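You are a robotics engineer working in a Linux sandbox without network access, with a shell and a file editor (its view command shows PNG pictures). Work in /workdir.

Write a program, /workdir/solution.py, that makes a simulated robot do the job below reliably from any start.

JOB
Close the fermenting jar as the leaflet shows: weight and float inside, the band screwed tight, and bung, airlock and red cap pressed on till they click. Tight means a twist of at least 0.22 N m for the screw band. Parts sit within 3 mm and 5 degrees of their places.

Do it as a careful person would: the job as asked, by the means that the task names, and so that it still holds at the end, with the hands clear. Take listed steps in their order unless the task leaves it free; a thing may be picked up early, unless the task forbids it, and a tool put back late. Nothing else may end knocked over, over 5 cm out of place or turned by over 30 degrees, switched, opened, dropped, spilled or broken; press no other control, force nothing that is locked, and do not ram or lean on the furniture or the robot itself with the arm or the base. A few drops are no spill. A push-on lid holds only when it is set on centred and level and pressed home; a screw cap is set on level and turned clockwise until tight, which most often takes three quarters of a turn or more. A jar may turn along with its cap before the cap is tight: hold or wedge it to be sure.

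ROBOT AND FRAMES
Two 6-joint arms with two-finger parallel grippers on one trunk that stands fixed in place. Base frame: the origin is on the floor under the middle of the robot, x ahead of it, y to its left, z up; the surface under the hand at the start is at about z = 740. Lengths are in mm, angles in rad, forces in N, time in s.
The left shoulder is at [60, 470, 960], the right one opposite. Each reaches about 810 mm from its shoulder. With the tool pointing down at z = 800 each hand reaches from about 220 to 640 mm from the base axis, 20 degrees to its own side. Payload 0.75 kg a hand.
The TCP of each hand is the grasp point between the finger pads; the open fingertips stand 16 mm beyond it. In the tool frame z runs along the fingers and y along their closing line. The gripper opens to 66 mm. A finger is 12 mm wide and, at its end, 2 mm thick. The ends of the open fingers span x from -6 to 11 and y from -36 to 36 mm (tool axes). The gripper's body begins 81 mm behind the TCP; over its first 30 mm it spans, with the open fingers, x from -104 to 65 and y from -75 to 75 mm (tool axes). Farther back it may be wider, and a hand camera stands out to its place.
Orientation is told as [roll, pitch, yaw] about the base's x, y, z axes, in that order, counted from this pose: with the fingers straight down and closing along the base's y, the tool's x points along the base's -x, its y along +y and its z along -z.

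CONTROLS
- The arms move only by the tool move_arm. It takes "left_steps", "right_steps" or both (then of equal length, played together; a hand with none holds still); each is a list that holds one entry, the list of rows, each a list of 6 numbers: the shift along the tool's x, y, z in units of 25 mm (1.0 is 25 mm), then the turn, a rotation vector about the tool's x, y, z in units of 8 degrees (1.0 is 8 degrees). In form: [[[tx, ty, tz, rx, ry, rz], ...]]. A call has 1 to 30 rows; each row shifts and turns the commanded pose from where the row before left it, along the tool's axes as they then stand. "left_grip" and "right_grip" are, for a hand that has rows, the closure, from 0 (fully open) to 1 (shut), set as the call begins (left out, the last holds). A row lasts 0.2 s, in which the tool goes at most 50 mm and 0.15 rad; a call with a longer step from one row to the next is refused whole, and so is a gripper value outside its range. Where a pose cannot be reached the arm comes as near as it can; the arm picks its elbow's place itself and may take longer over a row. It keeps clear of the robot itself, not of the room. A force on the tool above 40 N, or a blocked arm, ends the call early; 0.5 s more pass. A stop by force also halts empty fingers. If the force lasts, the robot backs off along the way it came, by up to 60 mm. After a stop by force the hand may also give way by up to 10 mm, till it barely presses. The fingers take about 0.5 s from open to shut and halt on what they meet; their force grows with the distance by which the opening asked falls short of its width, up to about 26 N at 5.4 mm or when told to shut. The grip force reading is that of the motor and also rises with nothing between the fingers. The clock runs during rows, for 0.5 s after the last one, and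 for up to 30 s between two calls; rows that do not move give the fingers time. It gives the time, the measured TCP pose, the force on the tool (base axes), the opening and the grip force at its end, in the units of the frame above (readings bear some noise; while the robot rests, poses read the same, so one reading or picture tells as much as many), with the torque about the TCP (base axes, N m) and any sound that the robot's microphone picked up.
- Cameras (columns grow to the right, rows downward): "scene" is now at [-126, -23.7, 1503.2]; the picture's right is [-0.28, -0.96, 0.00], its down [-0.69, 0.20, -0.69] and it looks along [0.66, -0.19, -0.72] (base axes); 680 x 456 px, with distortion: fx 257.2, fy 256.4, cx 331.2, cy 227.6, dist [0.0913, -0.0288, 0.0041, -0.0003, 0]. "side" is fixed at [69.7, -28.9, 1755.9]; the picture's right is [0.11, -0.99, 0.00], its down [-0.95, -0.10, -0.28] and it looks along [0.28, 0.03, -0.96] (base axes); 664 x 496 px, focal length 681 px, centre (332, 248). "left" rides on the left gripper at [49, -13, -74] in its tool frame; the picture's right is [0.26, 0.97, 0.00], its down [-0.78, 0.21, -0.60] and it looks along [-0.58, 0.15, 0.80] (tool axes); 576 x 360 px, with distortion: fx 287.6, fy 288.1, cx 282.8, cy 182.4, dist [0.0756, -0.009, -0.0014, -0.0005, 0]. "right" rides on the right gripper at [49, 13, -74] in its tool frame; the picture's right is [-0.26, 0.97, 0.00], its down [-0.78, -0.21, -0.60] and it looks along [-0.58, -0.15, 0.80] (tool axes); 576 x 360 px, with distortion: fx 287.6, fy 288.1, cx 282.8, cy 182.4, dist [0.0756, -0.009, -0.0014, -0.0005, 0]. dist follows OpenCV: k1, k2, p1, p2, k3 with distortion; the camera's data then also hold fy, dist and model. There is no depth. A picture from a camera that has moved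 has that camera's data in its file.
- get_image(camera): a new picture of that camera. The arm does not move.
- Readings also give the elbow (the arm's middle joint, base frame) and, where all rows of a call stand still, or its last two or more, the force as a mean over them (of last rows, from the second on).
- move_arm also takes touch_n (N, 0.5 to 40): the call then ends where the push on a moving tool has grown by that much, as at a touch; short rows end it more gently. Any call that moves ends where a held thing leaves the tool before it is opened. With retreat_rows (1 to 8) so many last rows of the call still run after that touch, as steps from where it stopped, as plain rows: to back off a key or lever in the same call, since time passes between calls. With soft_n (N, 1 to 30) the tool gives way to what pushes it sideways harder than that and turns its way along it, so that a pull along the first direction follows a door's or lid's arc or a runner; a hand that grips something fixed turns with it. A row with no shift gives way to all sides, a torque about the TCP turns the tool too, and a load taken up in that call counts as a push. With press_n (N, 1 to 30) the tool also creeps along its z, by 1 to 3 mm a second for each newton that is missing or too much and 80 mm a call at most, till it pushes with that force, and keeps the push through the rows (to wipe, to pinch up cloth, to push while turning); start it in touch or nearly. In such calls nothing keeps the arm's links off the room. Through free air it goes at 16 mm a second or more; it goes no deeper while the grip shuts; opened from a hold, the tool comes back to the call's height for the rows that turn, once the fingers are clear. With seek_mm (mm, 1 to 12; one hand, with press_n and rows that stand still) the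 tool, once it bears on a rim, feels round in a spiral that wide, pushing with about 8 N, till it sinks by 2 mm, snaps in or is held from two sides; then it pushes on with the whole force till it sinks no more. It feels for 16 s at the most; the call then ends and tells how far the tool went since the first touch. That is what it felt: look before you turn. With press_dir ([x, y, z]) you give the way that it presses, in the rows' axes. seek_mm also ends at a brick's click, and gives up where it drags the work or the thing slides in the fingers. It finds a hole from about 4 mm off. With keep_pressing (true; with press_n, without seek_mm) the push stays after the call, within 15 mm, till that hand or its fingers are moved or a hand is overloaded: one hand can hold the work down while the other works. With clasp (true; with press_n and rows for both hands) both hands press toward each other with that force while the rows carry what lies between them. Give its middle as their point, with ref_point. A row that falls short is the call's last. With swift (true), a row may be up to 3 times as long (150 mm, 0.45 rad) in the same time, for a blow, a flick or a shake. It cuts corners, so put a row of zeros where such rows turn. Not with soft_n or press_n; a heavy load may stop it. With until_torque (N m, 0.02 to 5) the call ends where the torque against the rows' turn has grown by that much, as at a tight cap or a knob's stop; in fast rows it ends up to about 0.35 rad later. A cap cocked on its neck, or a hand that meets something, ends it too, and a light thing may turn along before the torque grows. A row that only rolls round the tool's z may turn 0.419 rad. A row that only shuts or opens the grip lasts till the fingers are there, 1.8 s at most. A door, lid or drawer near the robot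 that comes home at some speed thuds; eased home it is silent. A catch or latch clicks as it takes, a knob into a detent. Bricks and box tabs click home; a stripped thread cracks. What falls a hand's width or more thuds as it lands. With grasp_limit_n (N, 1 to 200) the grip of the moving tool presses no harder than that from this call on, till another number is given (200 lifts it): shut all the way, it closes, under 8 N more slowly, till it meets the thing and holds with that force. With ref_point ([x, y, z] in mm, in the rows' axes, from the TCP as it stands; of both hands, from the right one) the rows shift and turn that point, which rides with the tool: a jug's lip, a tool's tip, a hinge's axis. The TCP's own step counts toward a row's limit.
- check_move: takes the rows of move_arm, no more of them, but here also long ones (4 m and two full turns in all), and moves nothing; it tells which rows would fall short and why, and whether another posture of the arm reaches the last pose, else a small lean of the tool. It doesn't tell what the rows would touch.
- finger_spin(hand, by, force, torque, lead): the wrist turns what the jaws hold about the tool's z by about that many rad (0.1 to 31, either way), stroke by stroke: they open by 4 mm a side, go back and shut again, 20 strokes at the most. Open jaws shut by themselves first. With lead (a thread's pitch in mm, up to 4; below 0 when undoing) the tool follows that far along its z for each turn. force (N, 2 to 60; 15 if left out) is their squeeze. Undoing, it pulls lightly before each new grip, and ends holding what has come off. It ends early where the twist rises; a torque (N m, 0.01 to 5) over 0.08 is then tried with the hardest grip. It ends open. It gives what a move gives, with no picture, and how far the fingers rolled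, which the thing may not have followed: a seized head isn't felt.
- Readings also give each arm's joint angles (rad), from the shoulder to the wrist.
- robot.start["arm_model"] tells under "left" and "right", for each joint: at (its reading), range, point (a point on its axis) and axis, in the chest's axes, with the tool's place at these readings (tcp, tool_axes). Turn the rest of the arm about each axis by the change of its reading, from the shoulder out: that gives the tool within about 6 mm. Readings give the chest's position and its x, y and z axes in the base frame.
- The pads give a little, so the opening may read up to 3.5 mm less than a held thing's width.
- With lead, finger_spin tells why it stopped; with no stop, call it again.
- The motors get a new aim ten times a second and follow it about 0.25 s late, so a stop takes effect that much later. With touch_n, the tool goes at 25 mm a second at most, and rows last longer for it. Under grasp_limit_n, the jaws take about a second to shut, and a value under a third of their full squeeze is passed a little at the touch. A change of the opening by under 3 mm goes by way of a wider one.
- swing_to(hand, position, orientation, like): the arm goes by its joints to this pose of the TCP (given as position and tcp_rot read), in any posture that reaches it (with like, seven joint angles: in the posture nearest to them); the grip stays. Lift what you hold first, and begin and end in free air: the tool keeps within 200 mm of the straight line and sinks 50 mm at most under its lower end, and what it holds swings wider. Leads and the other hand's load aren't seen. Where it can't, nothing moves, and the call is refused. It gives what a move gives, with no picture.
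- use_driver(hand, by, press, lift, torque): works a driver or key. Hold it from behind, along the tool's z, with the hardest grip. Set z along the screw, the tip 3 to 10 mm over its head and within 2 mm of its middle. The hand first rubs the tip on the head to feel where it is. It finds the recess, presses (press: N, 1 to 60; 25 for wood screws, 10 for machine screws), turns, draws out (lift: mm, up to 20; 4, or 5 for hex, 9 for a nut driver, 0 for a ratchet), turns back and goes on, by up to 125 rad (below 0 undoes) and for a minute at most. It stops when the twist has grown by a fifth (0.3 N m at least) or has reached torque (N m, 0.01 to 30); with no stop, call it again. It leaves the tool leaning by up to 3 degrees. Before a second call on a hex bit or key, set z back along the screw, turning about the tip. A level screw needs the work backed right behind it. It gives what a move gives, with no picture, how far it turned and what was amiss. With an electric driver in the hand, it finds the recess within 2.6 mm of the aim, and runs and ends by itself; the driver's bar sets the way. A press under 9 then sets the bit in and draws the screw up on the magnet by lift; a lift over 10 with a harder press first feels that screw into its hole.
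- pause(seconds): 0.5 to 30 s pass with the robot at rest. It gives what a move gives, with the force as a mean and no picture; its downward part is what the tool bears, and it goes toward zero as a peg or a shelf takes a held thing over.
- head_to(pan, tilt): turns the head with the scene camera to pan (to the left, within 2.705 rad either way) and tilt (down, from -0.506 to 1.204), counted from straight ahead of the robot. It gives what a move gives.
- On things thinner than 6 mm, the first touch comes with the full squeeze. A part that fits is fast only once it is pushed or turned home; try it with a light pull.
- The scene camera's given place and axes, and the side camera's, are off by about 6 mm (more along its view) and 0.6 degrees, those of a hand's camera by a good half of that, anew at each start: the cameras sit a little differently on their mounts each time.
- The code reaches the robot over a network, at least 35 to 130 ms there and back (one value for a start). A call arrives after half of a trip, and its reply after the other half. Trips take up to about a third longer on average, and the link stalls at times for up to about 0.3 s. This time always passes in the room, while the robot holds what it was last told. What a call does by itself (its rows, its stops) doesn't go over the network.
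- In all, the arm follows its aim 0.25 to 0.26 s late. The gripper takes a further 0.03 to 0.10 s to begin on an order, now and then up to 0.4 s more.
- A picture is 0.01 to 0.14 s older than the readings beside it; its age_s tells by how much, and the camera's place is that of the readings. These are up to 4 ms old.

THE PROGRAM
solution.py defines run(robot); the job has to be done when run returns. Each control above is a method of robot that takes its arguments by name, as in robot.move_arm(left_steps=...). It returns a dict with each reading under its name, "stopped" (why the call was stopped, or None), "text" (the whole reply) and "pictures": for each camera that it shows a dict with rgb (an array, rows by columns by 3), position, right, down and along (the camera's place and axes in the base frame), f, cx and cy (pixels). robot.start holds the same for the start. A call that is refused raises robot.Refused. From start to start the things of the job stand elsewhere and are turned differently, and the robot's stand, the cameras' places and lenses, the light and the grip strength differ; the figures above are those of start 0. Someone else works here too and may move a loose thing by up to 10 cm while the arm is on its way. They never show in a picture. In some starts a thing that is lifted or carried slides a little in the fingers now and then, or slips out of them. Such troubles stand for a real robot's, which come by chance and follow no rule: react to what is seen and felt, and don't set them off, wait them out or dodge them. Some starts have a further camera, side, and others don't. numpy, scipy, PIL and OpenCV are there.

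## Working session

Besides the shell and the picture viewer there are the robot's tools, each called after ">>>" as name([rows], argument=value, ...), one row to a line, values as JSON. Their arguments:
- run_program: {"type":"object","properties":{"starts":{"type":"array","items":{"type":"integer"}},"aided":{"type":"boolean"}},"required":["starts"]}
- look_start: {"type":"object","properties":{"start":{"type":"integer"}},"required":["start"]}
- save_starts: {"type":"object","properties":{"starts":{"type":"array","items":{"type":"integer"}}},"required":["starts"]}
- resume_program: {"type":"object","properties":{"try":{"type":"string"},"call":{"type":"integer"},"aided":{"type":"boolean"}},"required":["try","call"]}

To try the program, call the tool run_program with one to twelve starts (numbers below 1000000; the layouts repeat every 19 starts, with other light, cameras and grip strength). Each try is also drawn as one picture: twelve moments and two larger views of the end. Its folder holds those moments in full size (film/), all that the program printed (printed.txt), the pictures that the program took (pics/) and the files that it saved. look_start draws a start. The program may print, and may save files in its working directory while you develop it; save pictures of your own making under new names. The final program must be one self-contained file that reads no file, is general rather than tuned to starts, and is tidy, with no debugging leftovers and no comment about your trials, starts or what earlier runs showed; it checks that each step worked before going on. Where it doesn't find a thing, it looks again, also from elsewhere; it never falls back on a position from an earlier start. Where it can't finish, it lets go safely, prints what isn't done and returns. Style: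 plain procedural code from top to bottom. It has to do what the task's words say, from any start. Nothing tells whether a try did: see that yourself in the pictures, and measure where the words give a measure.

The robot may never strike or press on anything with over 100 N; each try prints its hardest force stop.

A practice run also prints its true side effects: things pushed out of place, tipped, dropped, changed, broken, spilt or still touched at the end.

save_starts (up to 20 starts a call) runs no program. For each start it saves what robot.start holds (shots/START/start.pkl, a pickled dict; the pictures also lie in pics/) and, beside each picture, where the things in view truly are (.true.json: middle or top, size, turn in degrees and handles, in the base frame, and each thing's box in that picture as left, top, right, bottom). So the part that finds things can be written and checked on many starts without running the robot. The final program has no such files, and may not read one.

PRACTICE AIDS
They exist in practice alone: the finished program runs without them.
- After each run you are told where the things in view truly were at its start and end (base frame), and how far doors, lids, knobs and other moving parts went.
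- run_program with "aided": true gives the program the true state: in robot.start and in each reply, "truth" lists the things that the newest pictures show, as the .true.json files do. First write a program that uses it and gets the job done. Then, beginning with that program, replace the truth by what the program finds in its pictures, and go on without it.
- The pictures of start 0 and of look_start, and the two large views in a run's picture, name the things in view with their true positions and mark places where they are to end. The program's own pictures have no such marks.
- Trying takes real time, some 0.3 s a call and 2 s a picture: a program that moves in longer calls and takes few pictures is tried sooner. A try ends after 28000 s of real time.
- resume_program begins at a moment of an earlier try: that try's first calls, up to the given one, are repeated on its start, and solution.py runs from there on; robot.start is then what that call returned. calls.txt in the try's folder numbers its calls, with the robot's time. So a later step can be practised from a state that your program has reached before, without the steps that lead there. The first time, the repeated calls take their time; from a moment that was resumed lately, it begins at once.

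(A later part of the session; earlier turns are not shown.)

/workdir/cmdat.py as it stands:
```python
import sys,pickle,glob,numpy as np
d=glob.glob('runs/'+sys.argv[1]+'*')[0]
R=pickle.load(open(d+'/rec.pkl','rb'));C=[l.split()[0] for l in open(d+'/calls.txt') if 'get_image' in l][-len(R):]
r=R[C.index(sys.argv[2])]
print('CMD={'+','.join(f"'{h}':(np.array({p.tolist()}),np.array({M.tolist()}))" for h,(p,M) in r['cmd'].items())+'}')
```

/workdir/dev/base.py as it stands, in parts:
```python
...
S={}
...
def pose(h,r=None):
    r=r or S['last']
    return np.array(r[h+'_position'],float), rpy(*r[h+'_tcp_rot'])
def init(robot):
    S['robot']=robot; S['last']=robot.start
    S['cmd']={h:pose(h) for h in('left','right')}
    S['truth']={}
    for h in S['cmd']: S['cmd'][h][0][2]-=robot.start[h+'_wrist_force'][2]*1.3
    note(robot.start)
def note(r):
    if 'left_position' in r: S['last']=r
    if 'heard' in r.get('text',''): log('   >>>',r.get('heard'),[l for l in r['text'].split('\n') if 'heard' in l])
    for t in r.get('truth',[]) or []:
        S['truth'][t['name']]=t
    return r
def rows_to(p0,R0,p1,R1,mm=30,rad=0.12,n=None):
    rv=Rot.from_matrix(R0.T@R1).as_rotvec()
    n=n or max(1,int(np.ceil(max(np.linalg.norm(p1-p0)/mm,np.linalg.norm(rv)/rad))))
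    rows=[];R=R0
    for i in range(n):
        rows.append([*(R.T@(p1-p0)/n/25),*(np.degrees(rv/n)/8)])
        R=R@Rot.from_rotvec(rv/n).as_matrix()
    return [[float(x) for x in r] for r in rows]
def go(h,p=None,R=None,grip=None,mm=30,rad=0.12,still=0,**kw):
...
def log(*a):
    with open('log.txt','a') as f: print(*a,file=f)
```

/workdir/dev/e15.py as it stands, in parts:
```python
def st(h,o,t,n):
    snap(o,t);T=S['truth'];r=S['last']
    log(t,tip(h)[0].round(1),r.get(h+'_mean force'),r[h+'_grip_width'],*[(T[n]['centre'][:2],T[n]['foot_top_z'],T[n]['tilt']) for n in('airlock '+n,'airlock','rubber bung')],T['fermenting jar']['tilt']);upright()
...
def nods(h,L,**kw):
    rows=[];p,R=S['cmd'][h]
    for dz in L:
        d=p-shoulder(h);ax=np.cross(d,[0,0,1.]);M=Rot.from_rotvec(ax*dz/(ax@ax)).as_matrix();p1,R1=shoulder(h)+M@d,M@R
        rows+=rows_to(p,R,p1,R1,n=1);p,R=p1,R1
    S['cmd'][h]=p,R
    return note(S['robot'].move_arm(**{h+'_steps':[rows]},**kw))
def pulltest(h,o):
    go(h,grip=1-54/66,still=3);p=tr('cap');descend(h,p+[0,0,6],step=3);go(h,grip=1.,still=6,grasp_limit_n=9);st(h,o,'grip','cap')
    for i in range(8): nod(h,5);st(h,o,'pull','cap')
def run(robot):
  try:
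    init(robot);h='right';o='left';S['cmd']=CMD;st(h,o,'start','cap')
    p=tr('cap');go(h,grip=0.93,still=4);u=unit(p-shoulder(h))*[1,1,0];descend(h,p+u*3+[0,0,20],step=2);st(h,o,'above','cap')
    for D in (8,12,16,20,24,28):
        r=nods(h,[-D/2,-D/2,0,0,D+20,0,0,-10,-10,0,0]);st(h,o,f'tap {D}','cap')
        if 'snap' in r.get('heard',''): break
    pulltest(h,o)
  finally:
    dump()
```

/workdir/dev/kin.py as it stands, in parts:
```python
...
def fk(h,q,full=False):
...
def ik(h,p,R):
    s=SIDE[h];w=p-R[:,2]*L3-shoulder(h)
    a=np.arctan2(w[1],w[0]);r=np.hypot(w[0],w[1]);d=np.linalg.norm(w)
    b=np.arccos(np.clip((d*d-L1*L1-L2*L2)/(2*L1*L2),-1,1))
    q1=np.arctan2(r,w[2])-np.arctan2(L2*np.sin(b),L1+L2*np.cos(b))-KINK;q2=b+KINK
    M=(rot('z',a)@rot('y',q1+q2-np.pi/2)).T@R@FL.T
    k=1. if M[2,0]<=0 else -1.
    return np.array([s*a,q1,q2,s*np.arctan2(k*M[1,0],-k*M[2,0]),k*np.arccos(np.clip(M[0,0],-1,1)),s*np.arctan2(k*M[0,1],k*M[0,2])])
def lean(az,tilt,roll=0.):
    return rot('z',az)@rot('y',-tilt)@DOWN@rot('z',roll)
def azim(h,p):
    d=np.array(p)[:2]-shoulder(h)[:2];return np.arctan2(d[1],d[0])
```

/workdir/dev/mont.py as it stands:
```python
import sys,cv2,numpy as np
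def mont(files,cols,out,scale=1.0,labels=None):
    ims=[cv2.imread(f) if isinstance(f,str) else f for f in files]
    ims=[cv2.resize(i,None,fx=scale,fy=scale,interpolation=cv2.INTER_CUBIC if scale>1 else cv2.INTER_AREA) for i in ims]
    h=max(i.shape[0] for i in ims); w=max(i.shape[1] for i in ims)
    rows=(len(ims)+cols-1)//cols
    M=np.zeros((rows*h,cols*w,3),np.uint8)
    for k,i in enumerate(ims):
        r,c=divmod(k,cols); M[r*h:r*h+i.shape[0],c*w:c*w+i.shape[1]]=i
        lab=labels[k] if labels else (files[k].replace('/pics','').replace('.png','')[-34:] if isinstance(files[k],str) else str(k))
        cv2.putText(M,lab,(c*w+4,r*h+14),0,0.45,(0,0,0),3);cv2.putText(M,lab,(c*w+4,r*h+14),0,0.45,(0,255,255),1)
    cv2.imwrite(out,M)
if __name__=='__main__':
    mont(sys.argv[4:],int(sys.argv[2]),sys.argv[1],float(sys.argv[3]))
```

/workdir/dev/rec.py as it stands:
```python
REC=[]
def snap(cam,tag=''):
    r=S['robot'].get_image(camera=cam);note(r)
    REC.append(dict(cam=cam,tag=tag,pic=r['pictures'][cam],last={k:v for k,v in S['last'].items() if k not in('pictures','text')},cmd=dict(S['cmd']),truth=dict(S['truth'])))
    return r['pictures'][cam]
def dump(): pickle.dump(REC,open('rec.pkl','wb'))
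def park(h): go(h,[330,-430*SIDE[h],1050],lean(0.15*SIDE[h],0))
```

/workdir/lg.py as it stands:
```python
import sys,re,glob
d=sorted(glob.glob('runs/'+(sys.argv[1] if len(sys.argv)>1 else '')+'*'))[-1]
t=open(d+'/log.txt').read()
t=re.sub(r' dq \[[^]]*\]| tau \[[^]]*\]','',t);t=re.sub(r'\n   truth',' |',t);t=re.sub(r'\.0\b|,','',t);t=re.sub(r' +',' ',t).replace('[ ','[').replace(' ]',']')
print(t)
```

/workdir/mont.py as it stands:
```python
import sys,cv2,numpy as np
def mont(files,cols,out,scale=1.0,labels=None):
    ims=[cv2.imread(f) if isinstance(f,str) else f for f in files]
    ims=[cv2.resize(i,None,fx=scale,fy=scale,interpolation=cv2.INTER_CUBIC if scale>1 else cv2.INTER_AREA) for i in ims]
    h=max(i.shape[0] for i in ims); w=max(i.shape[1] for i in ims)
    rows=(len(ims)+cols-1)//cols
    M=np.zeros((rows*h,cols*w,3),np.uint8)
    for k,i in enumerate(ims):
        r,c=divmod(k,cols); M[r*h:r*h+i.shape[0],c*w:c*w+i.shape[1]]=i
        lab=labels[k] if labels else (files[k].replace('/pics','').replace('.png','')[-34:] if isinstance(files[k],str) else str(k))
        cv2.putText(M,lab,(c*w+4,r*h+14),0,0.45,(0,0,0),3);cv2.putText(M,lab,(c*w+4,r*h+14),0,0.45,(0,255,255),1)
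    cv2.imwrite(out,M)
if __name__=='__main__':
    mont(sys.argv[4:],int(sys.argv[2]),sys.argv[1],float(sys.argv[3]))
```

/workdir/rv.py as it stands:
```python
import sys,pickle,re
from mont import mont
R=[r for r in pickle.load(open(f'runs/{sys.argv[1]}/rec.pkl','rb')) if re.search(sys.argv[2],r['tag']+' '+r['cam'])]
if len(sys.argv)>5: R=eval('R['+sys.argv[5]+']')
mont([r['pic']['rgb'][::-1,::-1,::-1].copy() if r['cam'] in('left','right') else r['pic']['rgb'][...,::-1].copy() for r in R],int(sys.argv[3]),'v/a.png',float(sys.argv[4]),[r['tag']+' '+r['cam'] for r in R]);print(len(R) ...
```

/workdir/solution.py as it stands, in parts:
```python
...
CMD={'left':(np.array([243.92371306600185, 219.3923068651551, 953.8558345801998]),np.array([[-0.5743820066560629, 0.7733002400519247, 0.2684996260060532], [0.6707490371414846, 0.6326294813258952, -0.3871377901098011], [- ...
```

```bash
cd /workdir; python3 lg.py | cut -c1-220 | tail -36
```

```text
start [322.3 107.1 977.9] None 50.2 ([323 108] [956 968] 0) ([324 108] [887 963] 0) ([324 108] [875 899] 0) 0 | cap [323 108 962] -75 0 [956 968]
descended tip [-0.4 0.1 -4.3] lag [-1.6 0.7 -0.3] F [2.7 7.4 4.4] w 5 0.1
above [323.8 110.8 971.7] None 5 ([323 108] [956 968] 0) ([324 108] [887 963] 0) ([324 108] [875 899] 0) 0
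 >>> snap ['heard: snap']
tap 8 [323.6 110.1 974.] [-2.37 -4.98 -0.45] 5 ([323 108] [956 968] 0) ([324 108] [887 963] 0) ([324 108] [875 899] 0) 0 | cap [323 108 962] -75 0 [956 968]
descended tip [0.4 0. -0.2] lag [0. 1. -1.2] F [3.8 9 2.4] w 53.6 0
grip [323.7 107.9 961.5] [2.92 7.02 2.61] 36.8 ([323 108] [956 968] 0) ([324 108] [887 963] 0) ([324 108] [875 899] 0) 0
pull [323.2 107.1 961.4] None 36.8 ([323 108] [956 968] 0) ([323 108] [887 964] 0) ([323 108] [875 899] 0) 0
pull [323.3 107. 961.5] None 36.8 ([323 108] [956 968] 0) ([323 108] [887 964] 0) ([324 108] [875 899] 0) 0
pull [323.2 107. 961.4] None 36.8 ([323 108] [956 968] 0) ([323 108] [887 964] 0) ([323 108] [875 899] 0) 0
pull [323.1 106.7 961.5] None 36.8 ([323 107] [956 968] 0) ([323 108] [887 964] 0) ([323 108] [875 899] 0) 0
pull [322.7 105.9 961.6] None 36.8 ([323 106] [956 968] 1) ([323 107] [887 964] 1) ([323 107] [875 900] 1) 1
 >>> pop ['heard: pop']
pull [323. 106.4 980.9] None 36.8 ([323 107] [973 988] 3) ([324 108] [887 963] 0) ([324 108] [875 899] 0) 0
pull [323.2 106.1 982.5] None 36.8 ([323 107] [976 991] 3) ([324 108] [887 963] 0) ([324 108] [875 899] 0) 0
pull [322.7 105.8 988.6] None 36.8 ([323 106] [981 996] 3) ([324 108] [887 963] 0) ([324 108] [875 899] 0) 0
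```

```bash
cd /workdir; sed -i "s/        if 'snap' in r.get('heard',''): break//; s/    pulltest(h,o)$//" dev/e15.py; (cat dev/base.py dev/kin.py dev/rec.py dev/ctl.py dev/e15.py; python3 cmdat.py 027 670) > solution.py
```

```text
(no output)
```

>>> resume_program(try="027_start0", call=670, aided=true)

```text
start 0: the program ran to its end; ended at 630 s after 20 calls; force stops 0; side effects: none; picture: runs/029_start0/film.png
truly, at the start (base frame, mm): fermenting jar middle [335.0, 107.0, 807.0], turned -3.0 degrees; pickling weight middle [290.0, -25.0, 771.0], turned -90.0 degrees; airlock lid middle [370.0, -25.0, 767.0], turned -90.0 degrees; airlock float middle [285.0, -85.0, 779.0], turned -90.0 degrees; screw band middle [365.0, -110.0, 767.0], turned -90.0 degrees; rubber bung middle [288.0, -264.0, 752.0], turned 42.0 degrees; airlock middle [438.0, 141.0, 778.0], turned -114.0 degrees; airlock cap middle [290.0, -198.0, 764.0], turned -90.0 degrees; airlock parts board middle [330.0, -110.0, 749.0], turned -90.0 degrees; fermenting jar leaflet middle [638.0, 130.0, 873.0], turned -93.0 degrees
truly, at the end (base frame, mm): fermenting jar middle [324.0, 109.0, 807.0], turned 146.0 degrees; pickling weight middle [320.0, 105.0, 852.0], turned 60.0 degrees; airlock lid middle [324.0, 108.0, 878.0], turned 54.0 degrees; airlock float middle [324.0, 108.0, 937.0], turned -84.0 degrees; screw band middle [324.0, 109.0, 871.0], turned -25.0 degrees; rubber bung middle [324.0, 109.0, 887.0], turned 65.0 degrees; airlock middle [324.0, 109.0, 925.0], turned -127.0 degrees; airlock cap middle [324.0, 109.0, 962.0], turned -75.0 degrees; airlock parts board middle [330.0, -110.0, 749.0], turned -90.0 degrees; fermenting jar leaflet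 middle [638.0, 130.0, 873.0], turned -93.0 degrees
```

```bash
cd /workdir; python3 lg.py | cut -c1-220 | tail -36; python3 - <<'E'
s=open('dev/e15.py').read()
a=s.index("    for D in");b=s.index("  finally")
s=s[:a]+"""    for D in (4,4,0,0,0,4,0,0,-8,-8,-8,-8):
        r=nods(h,[-D,0,0]);st(h,o,f'nod {D}','cap')
"""+s[b:]
open('dev/e16.py','w').write(s)
E
(cat dev/base.py dev/kin.py dev/rec.py dev/ctl.py dev/e16.py; python3 cmdat.py 027 670) > solution.py
```

```text
start [322.3 107.2 977.7] None 50.2 ([323 108] [956 968] 0) ([324 108] [887 963] 0) ([324 108] [875 899] 0) 0 | cap [323 108 962] -75 0 [956 968]
descended tip [-0.2 1. -0.3] lag [-2. -1. 1.1] F [-4.9 -12.2 -1.1] w 5 0
above [324. 111.7 975.7] None 5 ([323 108] [956 968] 0) ([324 108] [887 963] 0) ([324 108] [875 899] 0) 0
 >>> snap ['heard: snap']
tap 8 [325. 113.1 978.] [0.08 1.43 2.85] 5 ([323 108] [956 968] 0) ([324 108] [887 963] 0) ([324 108] [875 899] 0) 0
tap 12 [324.7 112.6 978.3] [-2.63 -6.1 0.94] 5 ([323 108] [956 968] 0) ([324 108] [887 963] 0) ([324 108] [875 899] 0) 0
 >>> pop ['heard: pop']
tap 16 [325. 113.3 980.] [0.59 2.55 4.05] 5 ([323 108] [956 968] 0) ([324 109] [887 963] 0) ([324 109] [875 899] 0) 0
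tap 20 [325.4 113.2 978.9] [-1.25 -2.41 2.56] 5 ([323 108] [956 968] 0) ([324 109] [887 963] 0) ([324 109] [875 899] 0) 0
tap 24 [325.7 112.7 978.5] [-1.55 -2.96 2.36] 5 ([323 109] [956 968] 0) ([324 109] [887 963] 0) ([324 109] [875 899] 0) 0
tap 28 [325.9 113.1 977.9] [-2.23 -4.87 0.41] 5 ([324 109] [956 968] 0) ([324 109] [887 963] 0) ([324 109] [875 899] 0) 0
```

>>> resume_program(try="027_start0", call=670, aided=true)

```text
start 0: the program ran to its end; ended at 628 s after 32 calls; force stops 0; side effects: none; picture: runs/030_start0/film.png
truly, at the start (base frame, mm): fermenting jar middle [335.0, 107.0, 807.0], turned -3.0 degrees; pickling weight middle [290.0, -25.0, 771.0], turned -90.0 degrees; airlock lid middle [370.0, -25.0, 767.0], turned -90.0 degrees; airlock float middle [285.0, -85.0, 779.0], turned -90.0 degrees; screw band middle [365.0, -110.0, 767.0], turned -90.0 degrees; rubber bung middle [288.0, -264.0, 752.0], turned 42.0 degrees; airlock middle [438.0, 141.0, 778.0], turned -114.0 degrees; airlock cap middle [290.0, -198.0, 764.0], turned -90.0 degrees; airlock parts board middle [330.0, -110.0, 749.0], turned -90.0 degrees; fermenting jar leaflet middle [638.0, 130.0, 873.0], turned -93.0 degrees
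truly, at the end (base frame, mm): fermenting jar middle [324.0, 109.0, 807.0], turned 146.0 degrees; pickling weight middle [320.0, 105.0, 852.0], turned 60.0 degrees; airlock lid middle [324.0, 108.0, 878.0], turned 54.0 degrees; airlock float middle [323.0, 108.0, 937.0], turned -84.0 degrees; screw band middle [324.0, 109.0, 871.0], turned -25.0 degrees; rubber bung middle [324.0, 108.0, 887.0], turned 65.0 degrees; airlock middle [324.0, 108.0, 925.0], turned -127.0 degrees; airlock cap middle [324.0, 108.0, 962.0], turned -75.0 degrees; airlock parts board middle [330.0, -110.0, 749.0], turned -90.0 degrees; fermenting jar leaflet middle [638.0, 130.0, 873.0], turned -93.0 degrees
```

```bash
cd /workdir; python3 lg.py | cut -c1-220 | tail -36
```

```text
start [322.3 107.2 977.7] None 50.2 ([323 108] [956 968] 0) ([324 108] [887 963] 0) ([324 108] [875 899] 0) 0 | cap [323 108 962] -75 0 [956 968]
descended tip [-0.2 1. -0.3] lag [-2. -1. 1.1] F [-4.9 -12.2 -1.1] w 5 0
above [324. 111.7 975.7] None 5 ([323 108] [956 968] 0) ([324 108] [887 963] 0) ([324 108] [875 899] 0) 0
nod 4 [324.6 112.2 972.7] [-4.81 -9.92 -0.89] 5 ([323 108] [956 968] 0) ([324 108] [887 963] 0) ([324 108] [875 899] 0) 0
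nod 4 [324.7 113.2 970.5] [-1.72 -4.21 1.41] 5 ([323 108] [956 968] 0) ([324 108] [887 963] 0) ([324 108] [875 899] 0) 0
nod 0 [324.7 113.1 970.3] [-3.68 -6.87 0.05] 5 ([323 108] [956 968] 0) ([324 108] [887 963] 0) ([324 108] [875 899] 0) 0
nod 0 [324.8 113.1 970.1] [-3.11 -6.25 0.02] 5 ([323 108] [956 968] 0) ([324 108] [887 963] 0) ([324 108] [875 899] 0) 0
nod 0 [324.7 113.2 969.8] [-2.88 -6.2 0.25] 5 ([323 108] [956 968] 0) ([324 108] [887 963] 0) ([324 108] [875 899] 0) 0
nod 4 [324.8 113.3 969.3] [-5.35 -11.59 1.21] 5 ([324 109] [956 968] 0) ([324 109] [887 963] 0) ([324 108] [875 899] 0) 0
nod 0 [324.9 113.4 969.3] [-5.95 -12.68 0.48] 5 ([324 109] [956 968] 0) ([324 109] [887 963] 0) ([324 108] [875 899] 0) 0
nod 0 [325. 113.5 969.3] [-5.69 -11.64 0.68] 5 ([324 109] [956 968] 0) ([324 109] [887 963] 0) ([324 108] [875 899] 0) 0
nod -8 [324.8 113.4 969.4] [0.04 1.66 2.09] 5 ([324 109] [956 968] 0) ([324 108] [887 963] 0) ([324 108] [875 899] 0) 0
nod -8 [325. 113.1 969.4] [1.17 2.43 -2.45] 5 ([324 108] [956 968] 0) ([324 108] [887 963] 0) ([324 108] [875 899] 0) 0
 >>> snap ['heard: snap']
nod -8 [325.1 113.1 971.9] [5.45 12.96 -1.1] 5 ([324 108] [956 968] 0) ([324 108] [887 963] 0) ([324 108] [875 899] 0) 0
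nod -8 [325. 112.9 978.6] [4.68 11.37 -1.52] 5 ([324 108] [956 968] 0) ([324 108] [887 963] 0) ([324 108] [875 899] 0) 0
```

```bash
cd /workdir
python3 - <<'E'
import json,glob,numpy as np,pickle
for s in range(19):
    T={}
    for f in glob.glob(f'shots/{s}/pics/*.true.json'):
        d=json.load(open(f))
        for t in (d if isinstance(d,list) else d['things']): T[t['name']]=t
    st=pickle.load(open(f'shots/{s}/start.pkl','rb'))
    out=f'{s:2d} '
    for n in('fermenting jar','pickling weight','airlock lid','screw band','rubber bung','airlock','airlock float','airlock cap'):
        if n not in T: out+=' ??? ';continue
        c=np.array(T[n]['centre'][:2]);out+=f"{n.split()[-1][:3]} {c[0]:3.0f},{c[1]:4.0f} L{np.linalg.norm(c-[60,470]):3.0f} R{np.linalg.norm(c-[60,-470]):3.0f}|" if n in('fermenting jar','rubber bung','airlock') else f"{n.split()[-1][:3]} L{np.linalg.norm(c-[60,470]):3.0f} R{np.linalg.norm(c-[60,-470]):3.0f}|"
    b=T['airlock parts board'];l=T['fermenting jar leaflet']
    print(out,'brd',*[int(x) for x in b['centre'][:2]],int(b['yaw']),'lf',*[int(x) for x in l['centre'][:2]],int(l['yaw']),'side' in st['pictures'])
E
```

```text
 0 jar 335, 107 L455 R639|wei L546 R501|lid L584 R542|ban L655 R472|bun 288,-264 L769 R307|air 438, 141 L501 R718|flo L599 R446|cap L706 R356| brd 330 -110 -90 lf 638 130 -93 TrueTraceback (most recent call last):
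  File "<stdin>", line 12, in <module>
KeyError: 'fermenting jar leaflet'
```

```bash
cd /workdir; python3 rv.py 013_start0 '.' 3 1.0 '0:6'
```

```text
6
```

View /workdir/v/a.png

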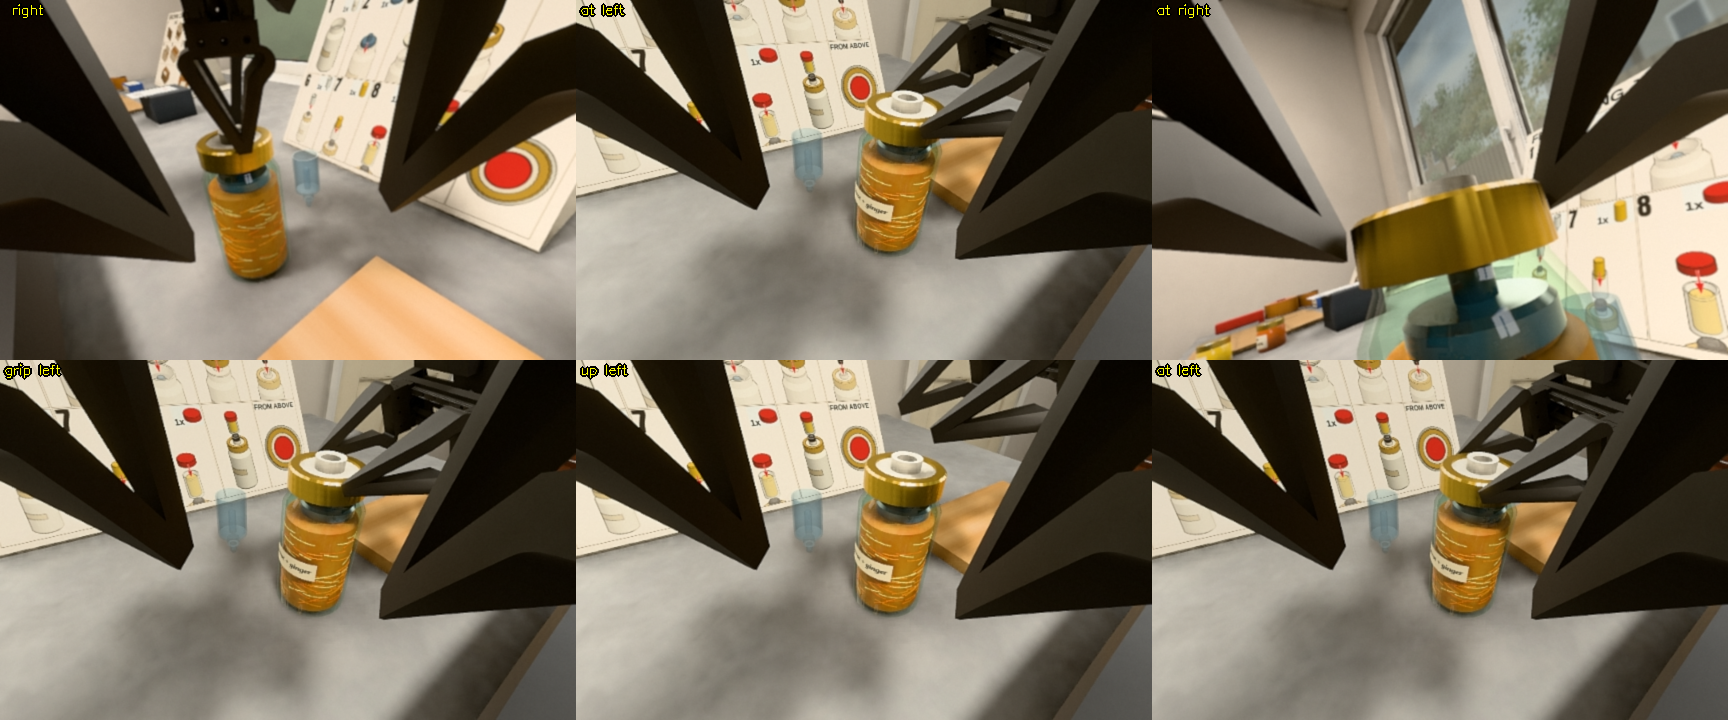

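```bash
cd /workdir; cat > dev/layouts.py <<'E'
import json,glob,numpy as np,pickle
def truth(s):
    T={}
    for f in glob.glob(f'shots/{s}/pics/*.true.json'):
        d=json.load(open(f))
        for t in (d if isinstance(d,list) else d['things']): T[t['name']]=t
    return T
if __name__=='__main__':
  for s in range(19):
    T=truth(s)
    st=pickle.load(open(f'shots/{s}/start.pkl','rb'))
    out=f'{s:2d} '
    for n in('fermenting jar','pickling weight','airlock lid','screw band','rubber bung','airlock','airlock float','airlock cap'):
        if n not in T: out+=' ??? ';continue
        c=np.array(T[n]['centre'][:2]);out+=f"{n.split()[-1][:3]} {c[0]:3.0f},{c[1]:4.0f} L{np.linalg.norm(c-[60,470]):3.0f} R{np.linalg.norm(c-[60,-470]):3.0f}|" if n in('fermenting jar','rubber bung','airlock') else f"{n.split()[-1][:1]} L{np.linalg.norm(c-[60,470]):3.0f} R{np.linalg.norm(c-[60,-470]):3.0f}|"
    b=T['airlock parts board'];l=[v for k,v in T.items() if 'leaflet' in k]
    print(out,'brd',*[int(x) for x in b['centre'][:2]],int(b['yaw']),'lf',*([*[int(x) for x in l[0]['centre'][:2]],int(l[0]['yaw'])] if l else []),'side' in st['pictures'])
E
python3 dev/layouts.py; python3 mont.py v/a.png 5 0.55 $(for s in $(seq 0 19); do echo shots/$s/pics/000_scene.png; done)
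```

```text
 0 jar 335, 107 L455 R639|w L546 R501|l L584 R542|b L655 R472|bun 288,-264 L769 R307|air 438, 141 L501 R718|f L599 R446|c L706 R356| brd 330 -110 -90 lf 638 130 -93 True
 1 jar 531, 176 L555 R799|w L546 R521|l L580 R571|b L654 R506|bun 448, 117 L525 R704|air 546,  42 L648 R706|f L600 R470|c L709 R392| brd 361 -95 -84 lf True
 2 jar 481,  71 L580 R686|w L602 R485|l L636 R540|b L710 R481|bun 380,-377 L905 R333|air 365, 135 L453 R678|f L657 R437|c L767 R369| brd 379 -148 -84 lf True
 3 jar 375, 161 L441 R705|w L629 R464|l L663 R520|b L737 R462|bun 542, 114 L599 R757|air 574, -27 L715 R679|f L684 R417|c L792 R352| brd 381 -177 -86 lf 732 142 -97 True
 4 jar 337,  65 L491 R602|w L738 R351|l L758 R419|b L838 R379|bun 482,-122 L727 R547|air 403, -34 L610 R555|f L796 R315|c L908 R285| brd 362 -302 -82 lf 704 10 -91 True
 5 jar 434, 244 L437 R806|w L633 R471|l L671 R525|b L742 R465|bun 291, -12 L534 R513|air 436, 142 L499 R718|f L685 R422|c L793 R353| brd 387 -179 -89 lf 667 113 -107 True
 6 jar 432,  89 L532 R671|w L647 R448|l L697 R489|b L760 R418|bun 359,-397 L917 R308|air 473, -23 L643 R609|f L694 R393|c L793 R304| brd 357 -207 -101 lf 630 90 -82 True
 7 jar 467, 195 L491 R780|w L511 R575|l L547 R626|b L620 R563|bun 533,  23 L651 R683|air 559,-243 L870 R548|f L565 R525|c L673 R448| brd 383 -41 -81 lf 680 204 -85 True
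 8 jar 403, 103 L502 R668|w L557 R522|l L600 R565|b L667 R496|bun 508,-113 L735 R573|air 485,-299 L879 R458|f L607 R468|c L712 R380| brd 362 -106 -91 lf True
 9 jar 357,  11 L547 R565|w L680 R477|l L723 R536|b L791 R481|bun 390,-235 L778 R405|air 293,-260 L766 R314|f L731 R432|c L836 R372| brd 430 -210 -90 lf 752 81 -104 True
10 jar 479, 200 L498 R790|w L544 R514|l L582 R559|b L654 R490|bun 512, -67 L702 R606|air 518,-174 L790 R545|f L597 R460|c L705 R375| brd 346 -101 -88 lf 698 256 -78 True
11 jar 396, 228 L414 R775|w L634 R431|l L657 R491|b L736 R440|bun 292,  -9 L532 R516|air 420,  -2 L594 R590|f L692 R387|c L804 R333| brd 360 -192 -80 lf 620 142 -81 True
12 jar 440,  88 L539 R675|w L604 R459|l L626 R518|b L706 R463|bun 560, -94 L754 R626|air 569, -12 L701 R685|f L662 R414|c L774 R355| brd 362 -158 -79 lf True
13 jar 395, 173 L448 R725|w L558 R528|l L613 R561|b L672 R485|bun 538, 152 L574 R784|air 564,-270 L895 R542|f L603 R470|c L701 R371| brd 356 -108 -101 lf True
14 jar 377,  96 L490 R649|w L645 R451|l L683 R503|b L755 R443|bun 551,-110 L760 R609|air 455,  47 L579 R651|f L697 R401|c L804 R330| brd 375 -199 -90 lf True
15 jar 415, 115 L502 R684|w L574 R472|l L607 R518|b L682 R451|bun 316, 175 L391 R694|air 523,-109 L741 R587|f L629 R419|c L738 R336| brd 331 -140 -88 lf 669 217 -96 True
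16 jar 495,  36 L614 R667|w L539 R507|l L578 R548|b L649 R477|bun 479, -71 L684 R579|air 360,-388 L909 R311|f L592 R451|c L700 R361| brd 329 -103 -90 lf 700 206 -77 True
17 jar 408, 171 L459 R729|w L586 R530|l L641 R567|b L700 R493|bun 439,  58 L560 R650|air 385,  45 L535 R609|f L629 R474|c L724 R378| brd 383 -124 -101 lf True
18 jar 534, 166 L563 R793|w L608 R537|l L673 R566|b L720 R488|bun 390, 125 L477 R680|air 570, -42 L723 R666|f L643 R479|c L727 R375| brd 395 -137 -110 lf True
```

View /workdir/v/a.png

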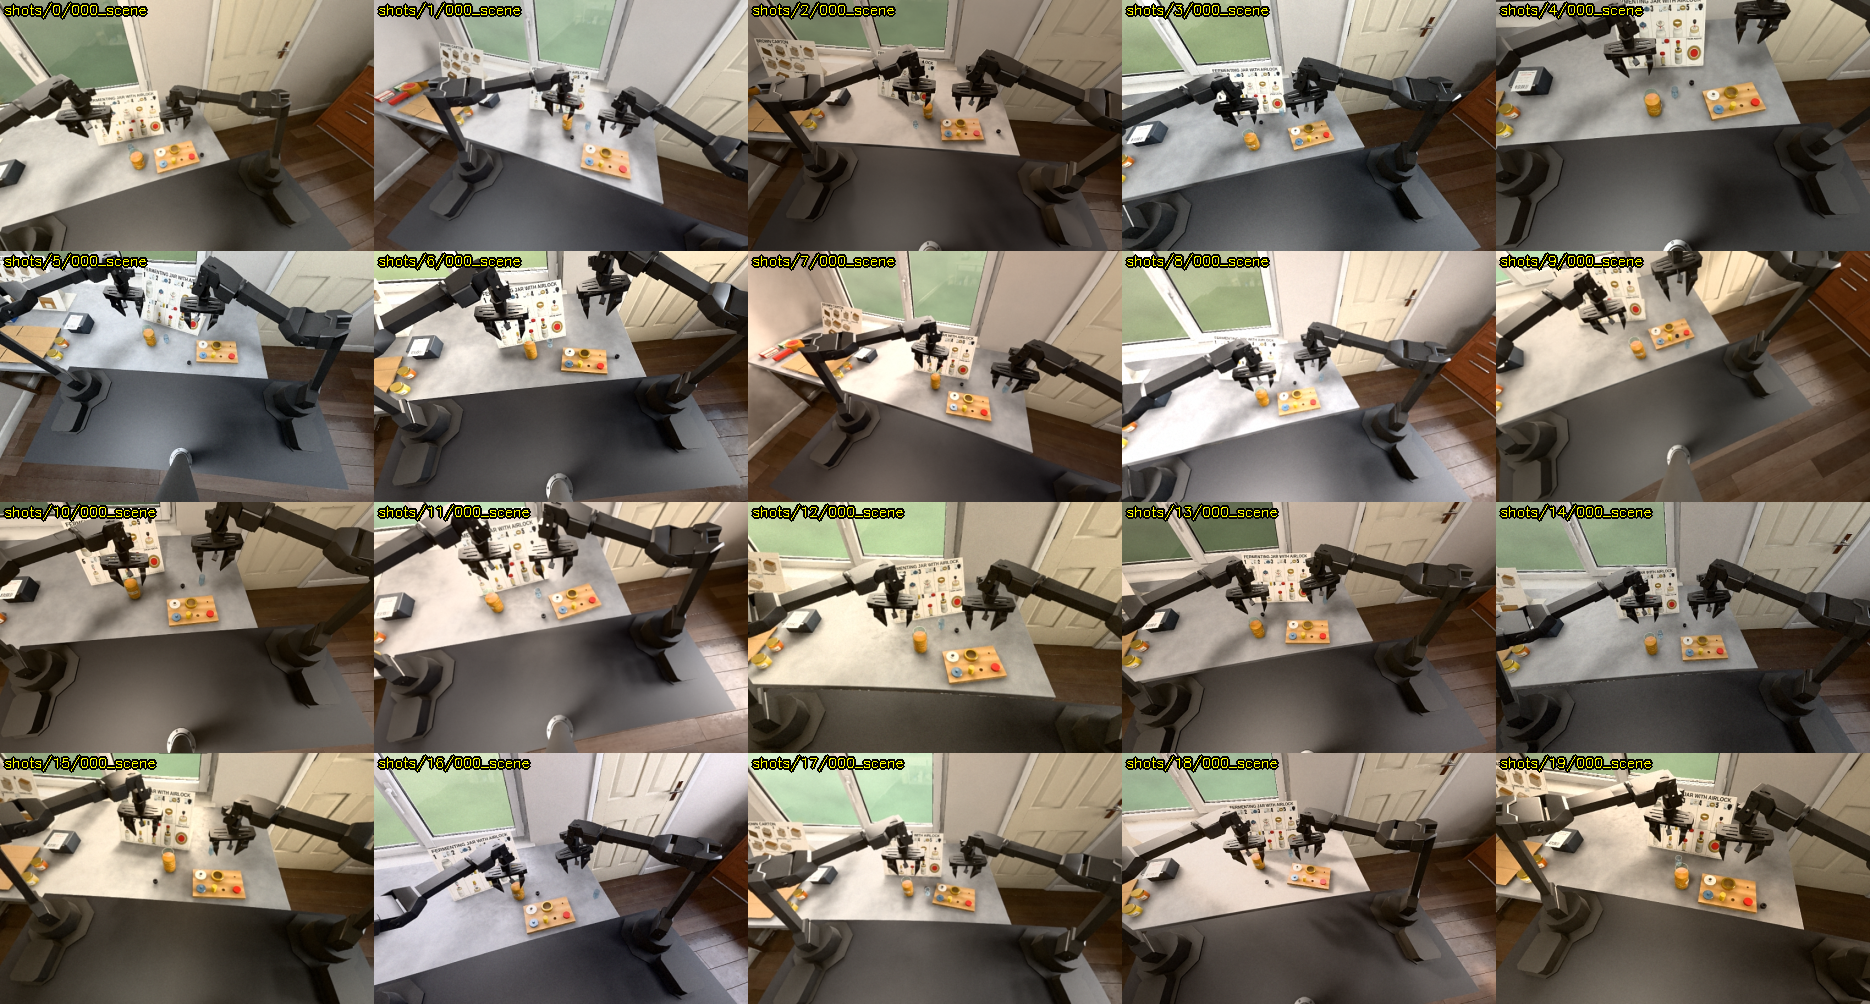

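```bash
cd /workdir; cat > dev/e17.py <<'E'
KP=np.array([60,265,250,90,270,10.])
def qof(h):
    q=np.delete(S['last'][h+'_joint angles'],2);p,R,J=fk(h,q,True)[:3]
    return q+np.linalg.pinv(J[:3])@(pose(h)[0]-p)
def wound(h):
    r=S['last'];J=fk(h,qof(h),True)[2]
    return J.T@np.r_[np.array(r.get(h+'_mean force',r[h+'_wrist_force']))/1000,r[h+'_wrist_torque']]/KP
def jstep(h,d,still=3,wig=0):
    a=qof(h)+wound(h);rows=rows_to(*fk(h,a),*fk(h,a+d))
    if wig: rows[0][5]+=wig;rows+=[[0,0,0,0,0,-wig]]
    return note(S['robot'].move_arm(**{h+'_steps':[rows+[[0.]*6]*still]}))
def run(robot):
    init(robot);park('left');h='right'
    log([k for k in S['last']])
    for p,t in(([330,60,930],0.6),):
        go(h,[330,-200,1000],lean(azim(h,p),t));go(h,p)
        def L(tag):
            q=qof(h);u=wound(h);log(tag,round(S['last']['clock'],1),'q',((q-q0)*1e3).round(1),'u',(u*1e3).round(1),'aim',((q+u-q0)*1e3).round(1),'p',(pose(h)[0]-p).round(1))
        q0=ik(h,*S['cmd'][h]);L('arr')
        for s in(2,4,8,16,30): note(robot.pause(seconds=s));L('wait')
        for wig in(0,0.16):
            for i in range(8): jstep(h,np.array([0,.0005,0,0,0,0]),wig=wig);L(f'sh .5 {wig}')
            for i in range(8): jstep(h,np.array([0,-.0005,0,0,0,0]),wig=wig);L(f'sh -.5 {wig}')
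        for j in range(6):
            for d in(.03,-.06,.03): jstep(h,np.eye(6)[j]*d);L(f'j{j} {d}')
E
cat dev/base.py dev/kin.py dev/rec.py dev/e17.py > solution.py
```

```text
(no output)
```

>>> run_program(starts=[0,4,9], aided=true)

```text
start 0: the program ran to its end; ended at 143 s after 58 calls; force stops 0; side effects: none; picture: runs/031_start0/film.png
truly, at the start (base frame, mm): fermenting jar middle [335.0, 107.0, 807.0], turned -3.0 degrees; pickling weight middle [290.0, -25.0, 771.0], turned -90.0 degrees; airlock lid middle [370.0, -25.0, 767.0], turned -90.0 degrees; airlock float middle [285.0, -85.0, 779.0], turned -90.0 degrees; screw band middle [365.0, -110.0, 767.0], turned -90.0 degrees; rubber bung middle [288.0, -264.0, 752.0], turned 42.0 degrees; airlock middle [438.0, 141.0, 778.0], turned -114.0 degrees; airlock cap middle [290.0, -198.0, 764.0], turned -90.0 degrees; airlock parts board middle [330.0, -110.0, 749.0], turned -90.0 degrees; fermenting jar leaflet middle [638.0, 130.0, 873.0], turned -93.0 degrees
truly, at the end (base frame, mm): fermenting jar middle [335.0, 107.0, 807.0], turned -3.0 degrees; pickling weight middle [290.0, -25.0, 771.0], turned -90.0 degrees; airlock lid middle [370.0, -25.0, 767.0], turned -90.0 degrees; airlock float middle [285.0, -85.0, 779.0], turned -90.0 degrees; screw band middle [365.0, -110.0, 767.0], turned -90.0 degrees; rubber bung middle [288.0, -264.0, 752.0], turned 42.0 degrees; airlock middle [438.0, 141.0, 778.0], turned -114.0 degrees; airlock cap middle [290.0, -198.0, 764.0], turned -90.0 degrees; airlock parts board middle [330.0, -110.0, 749.0], turned -90.0 degrees; fermenting jar leaflet middle [638.0, 130.0, 873.0], turned -93.0 degrees; shipping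 label middle [445.0, 770.0, 815.0], turned -90.0 degrees

start 4: the program ran to its end; ended at 145 s after 58 calls; force stops 0; side effects: none; picture: runs/031_start4/film.png
truly, at the start (base frame, mm): fermenting jar middle [337.0, 65.0, 807.0], turned 28.0 degrees; pickling weight middle [311.0, -224.0, 771.0], turned -82.0 degrees; airlock lid middle [390.0, -212.0, 767.0], turned -82.0 degrees; airlock float middle [314.0, -284.0, 779.0], turned -82.0 degrees; screw band middle [397.0, -297.0, 767.0], turned -82.0 degrees; rubber bung middle [482.0, -122.0, 752.0], turned -21.0 degrees; airlock middle [403.0, -34.0, 778.0], turned -53.0 degrees; airlock cap middle [335.0, -395.0, 764.0], turned -82.0 degrees; airlock parts board middle [362.0, -302.0, 749.0], turned -82.0 degrees; fermenting jar leaflet middle [704.0, 10.0, 873.0], turned -91.0 degrees
truly, at the end (base frame, mm): fermenting jar middle [337.0, 65.0, 807.0], turned 28.0 degrees; pickling weight middle [311.0, -224.0, 771.0], turned -82.0 degrees; airlock lid middle [390.0, -212.0, 767.0], turned -82.0 degrees; airlock float middle [314.0, -284.0, 779.0], turned -82.0 degrees; screw band middle [397.0, -297.0, 767.0], turned -82.0 degrees; rubber bung middle [482.0, -122.0, 752.0], turned -21.0 degrees; airlock middle [403.0, -34.0, 778.0], turned -53.0 degrees; airlock cap middle [335.0, -395.0, 764.0], turned -82.0 degrees; shipping label middle [495.0, 620.0, 815.0], turned -90.0 degrees; fermenting jar leaflet middle [704.0, 10.0, 873.0], turned -91.0 degrees; label feeder middle [521.0, 620.0, 777.0], turned -90.0 degrees; airlock parts board middle [362.0, -302.0, 749.0], turned -82.0 degrees

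start 9: the program ran to its end; ended at 148 s after 58 calls; force stops 0; side effects: none; picture: runs/031_start9/film.png
truly, at the start (base frame, mm): fermenting jar middle [357.0, 11.0, 807.0], turned -113.0 degrees; pickling weight middle [390.0, -125.0, 771.0], turned -90.0 degrees; airlock lid middle [470.0, -125.0, 767.0], turned -90.0 degrees; airlock float middle [385.0, -185.0, 779.0], turned -90.0 degrees; screw band middle [465.0, -210.0, 767.0], turned -90.0 degrees; rubber bung middle [390.0, -235.0, 758.0], turned -90.0 degrees; airlock middle [293.0, -260.0, 778.0], turned 119.0 degrees; airlock cap middle [390.0, -298.0, 764.0], turned -90.0 degrees; airlock parts board middle [430.0, -210.0, 749.0], turned -90.0 degrees; fermenting jar leaflet middle [752.0, 81.0, 873.0], turned -104.0 degrees
truly, at the end (base frame, mm): fermenting jar middle [453.0, 1.0, 807.0], turned -117.0 degrees; pickling weight middle [390.0, -125.0, 771.0], turned -90.0 degrees; airlock lid middle [470.0, -125.0, 767.0], turned -90.0 degrees; airlock float middle [385.0, -185.0, 779.0], turned -90.0 degrees; screw band middle [465.0, -210.0, 767.0], turned -90.0 degrees; rubber bung middle [390.0, -235.0, 758.0], turned -90.0 degrees; airlock middle [293.0, -260.0, 778.0], turned 119.0 degrees; airlock cap middle [390.0, -298.0, 764.0], turned -90.0 degrees; airlock parts board middle [430.0, -210.0, 749.0], turned -90.0 degrees; shipping label middle [545.0, 670.0, 815.0], turned -90.0 degrees; fermenting jar leaflet middle [752.0, 81.0, 873.0], turned -104.0 degrees; label feeder middle [571.0, 670.0, 777.0], turned -90.0 degrees
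```

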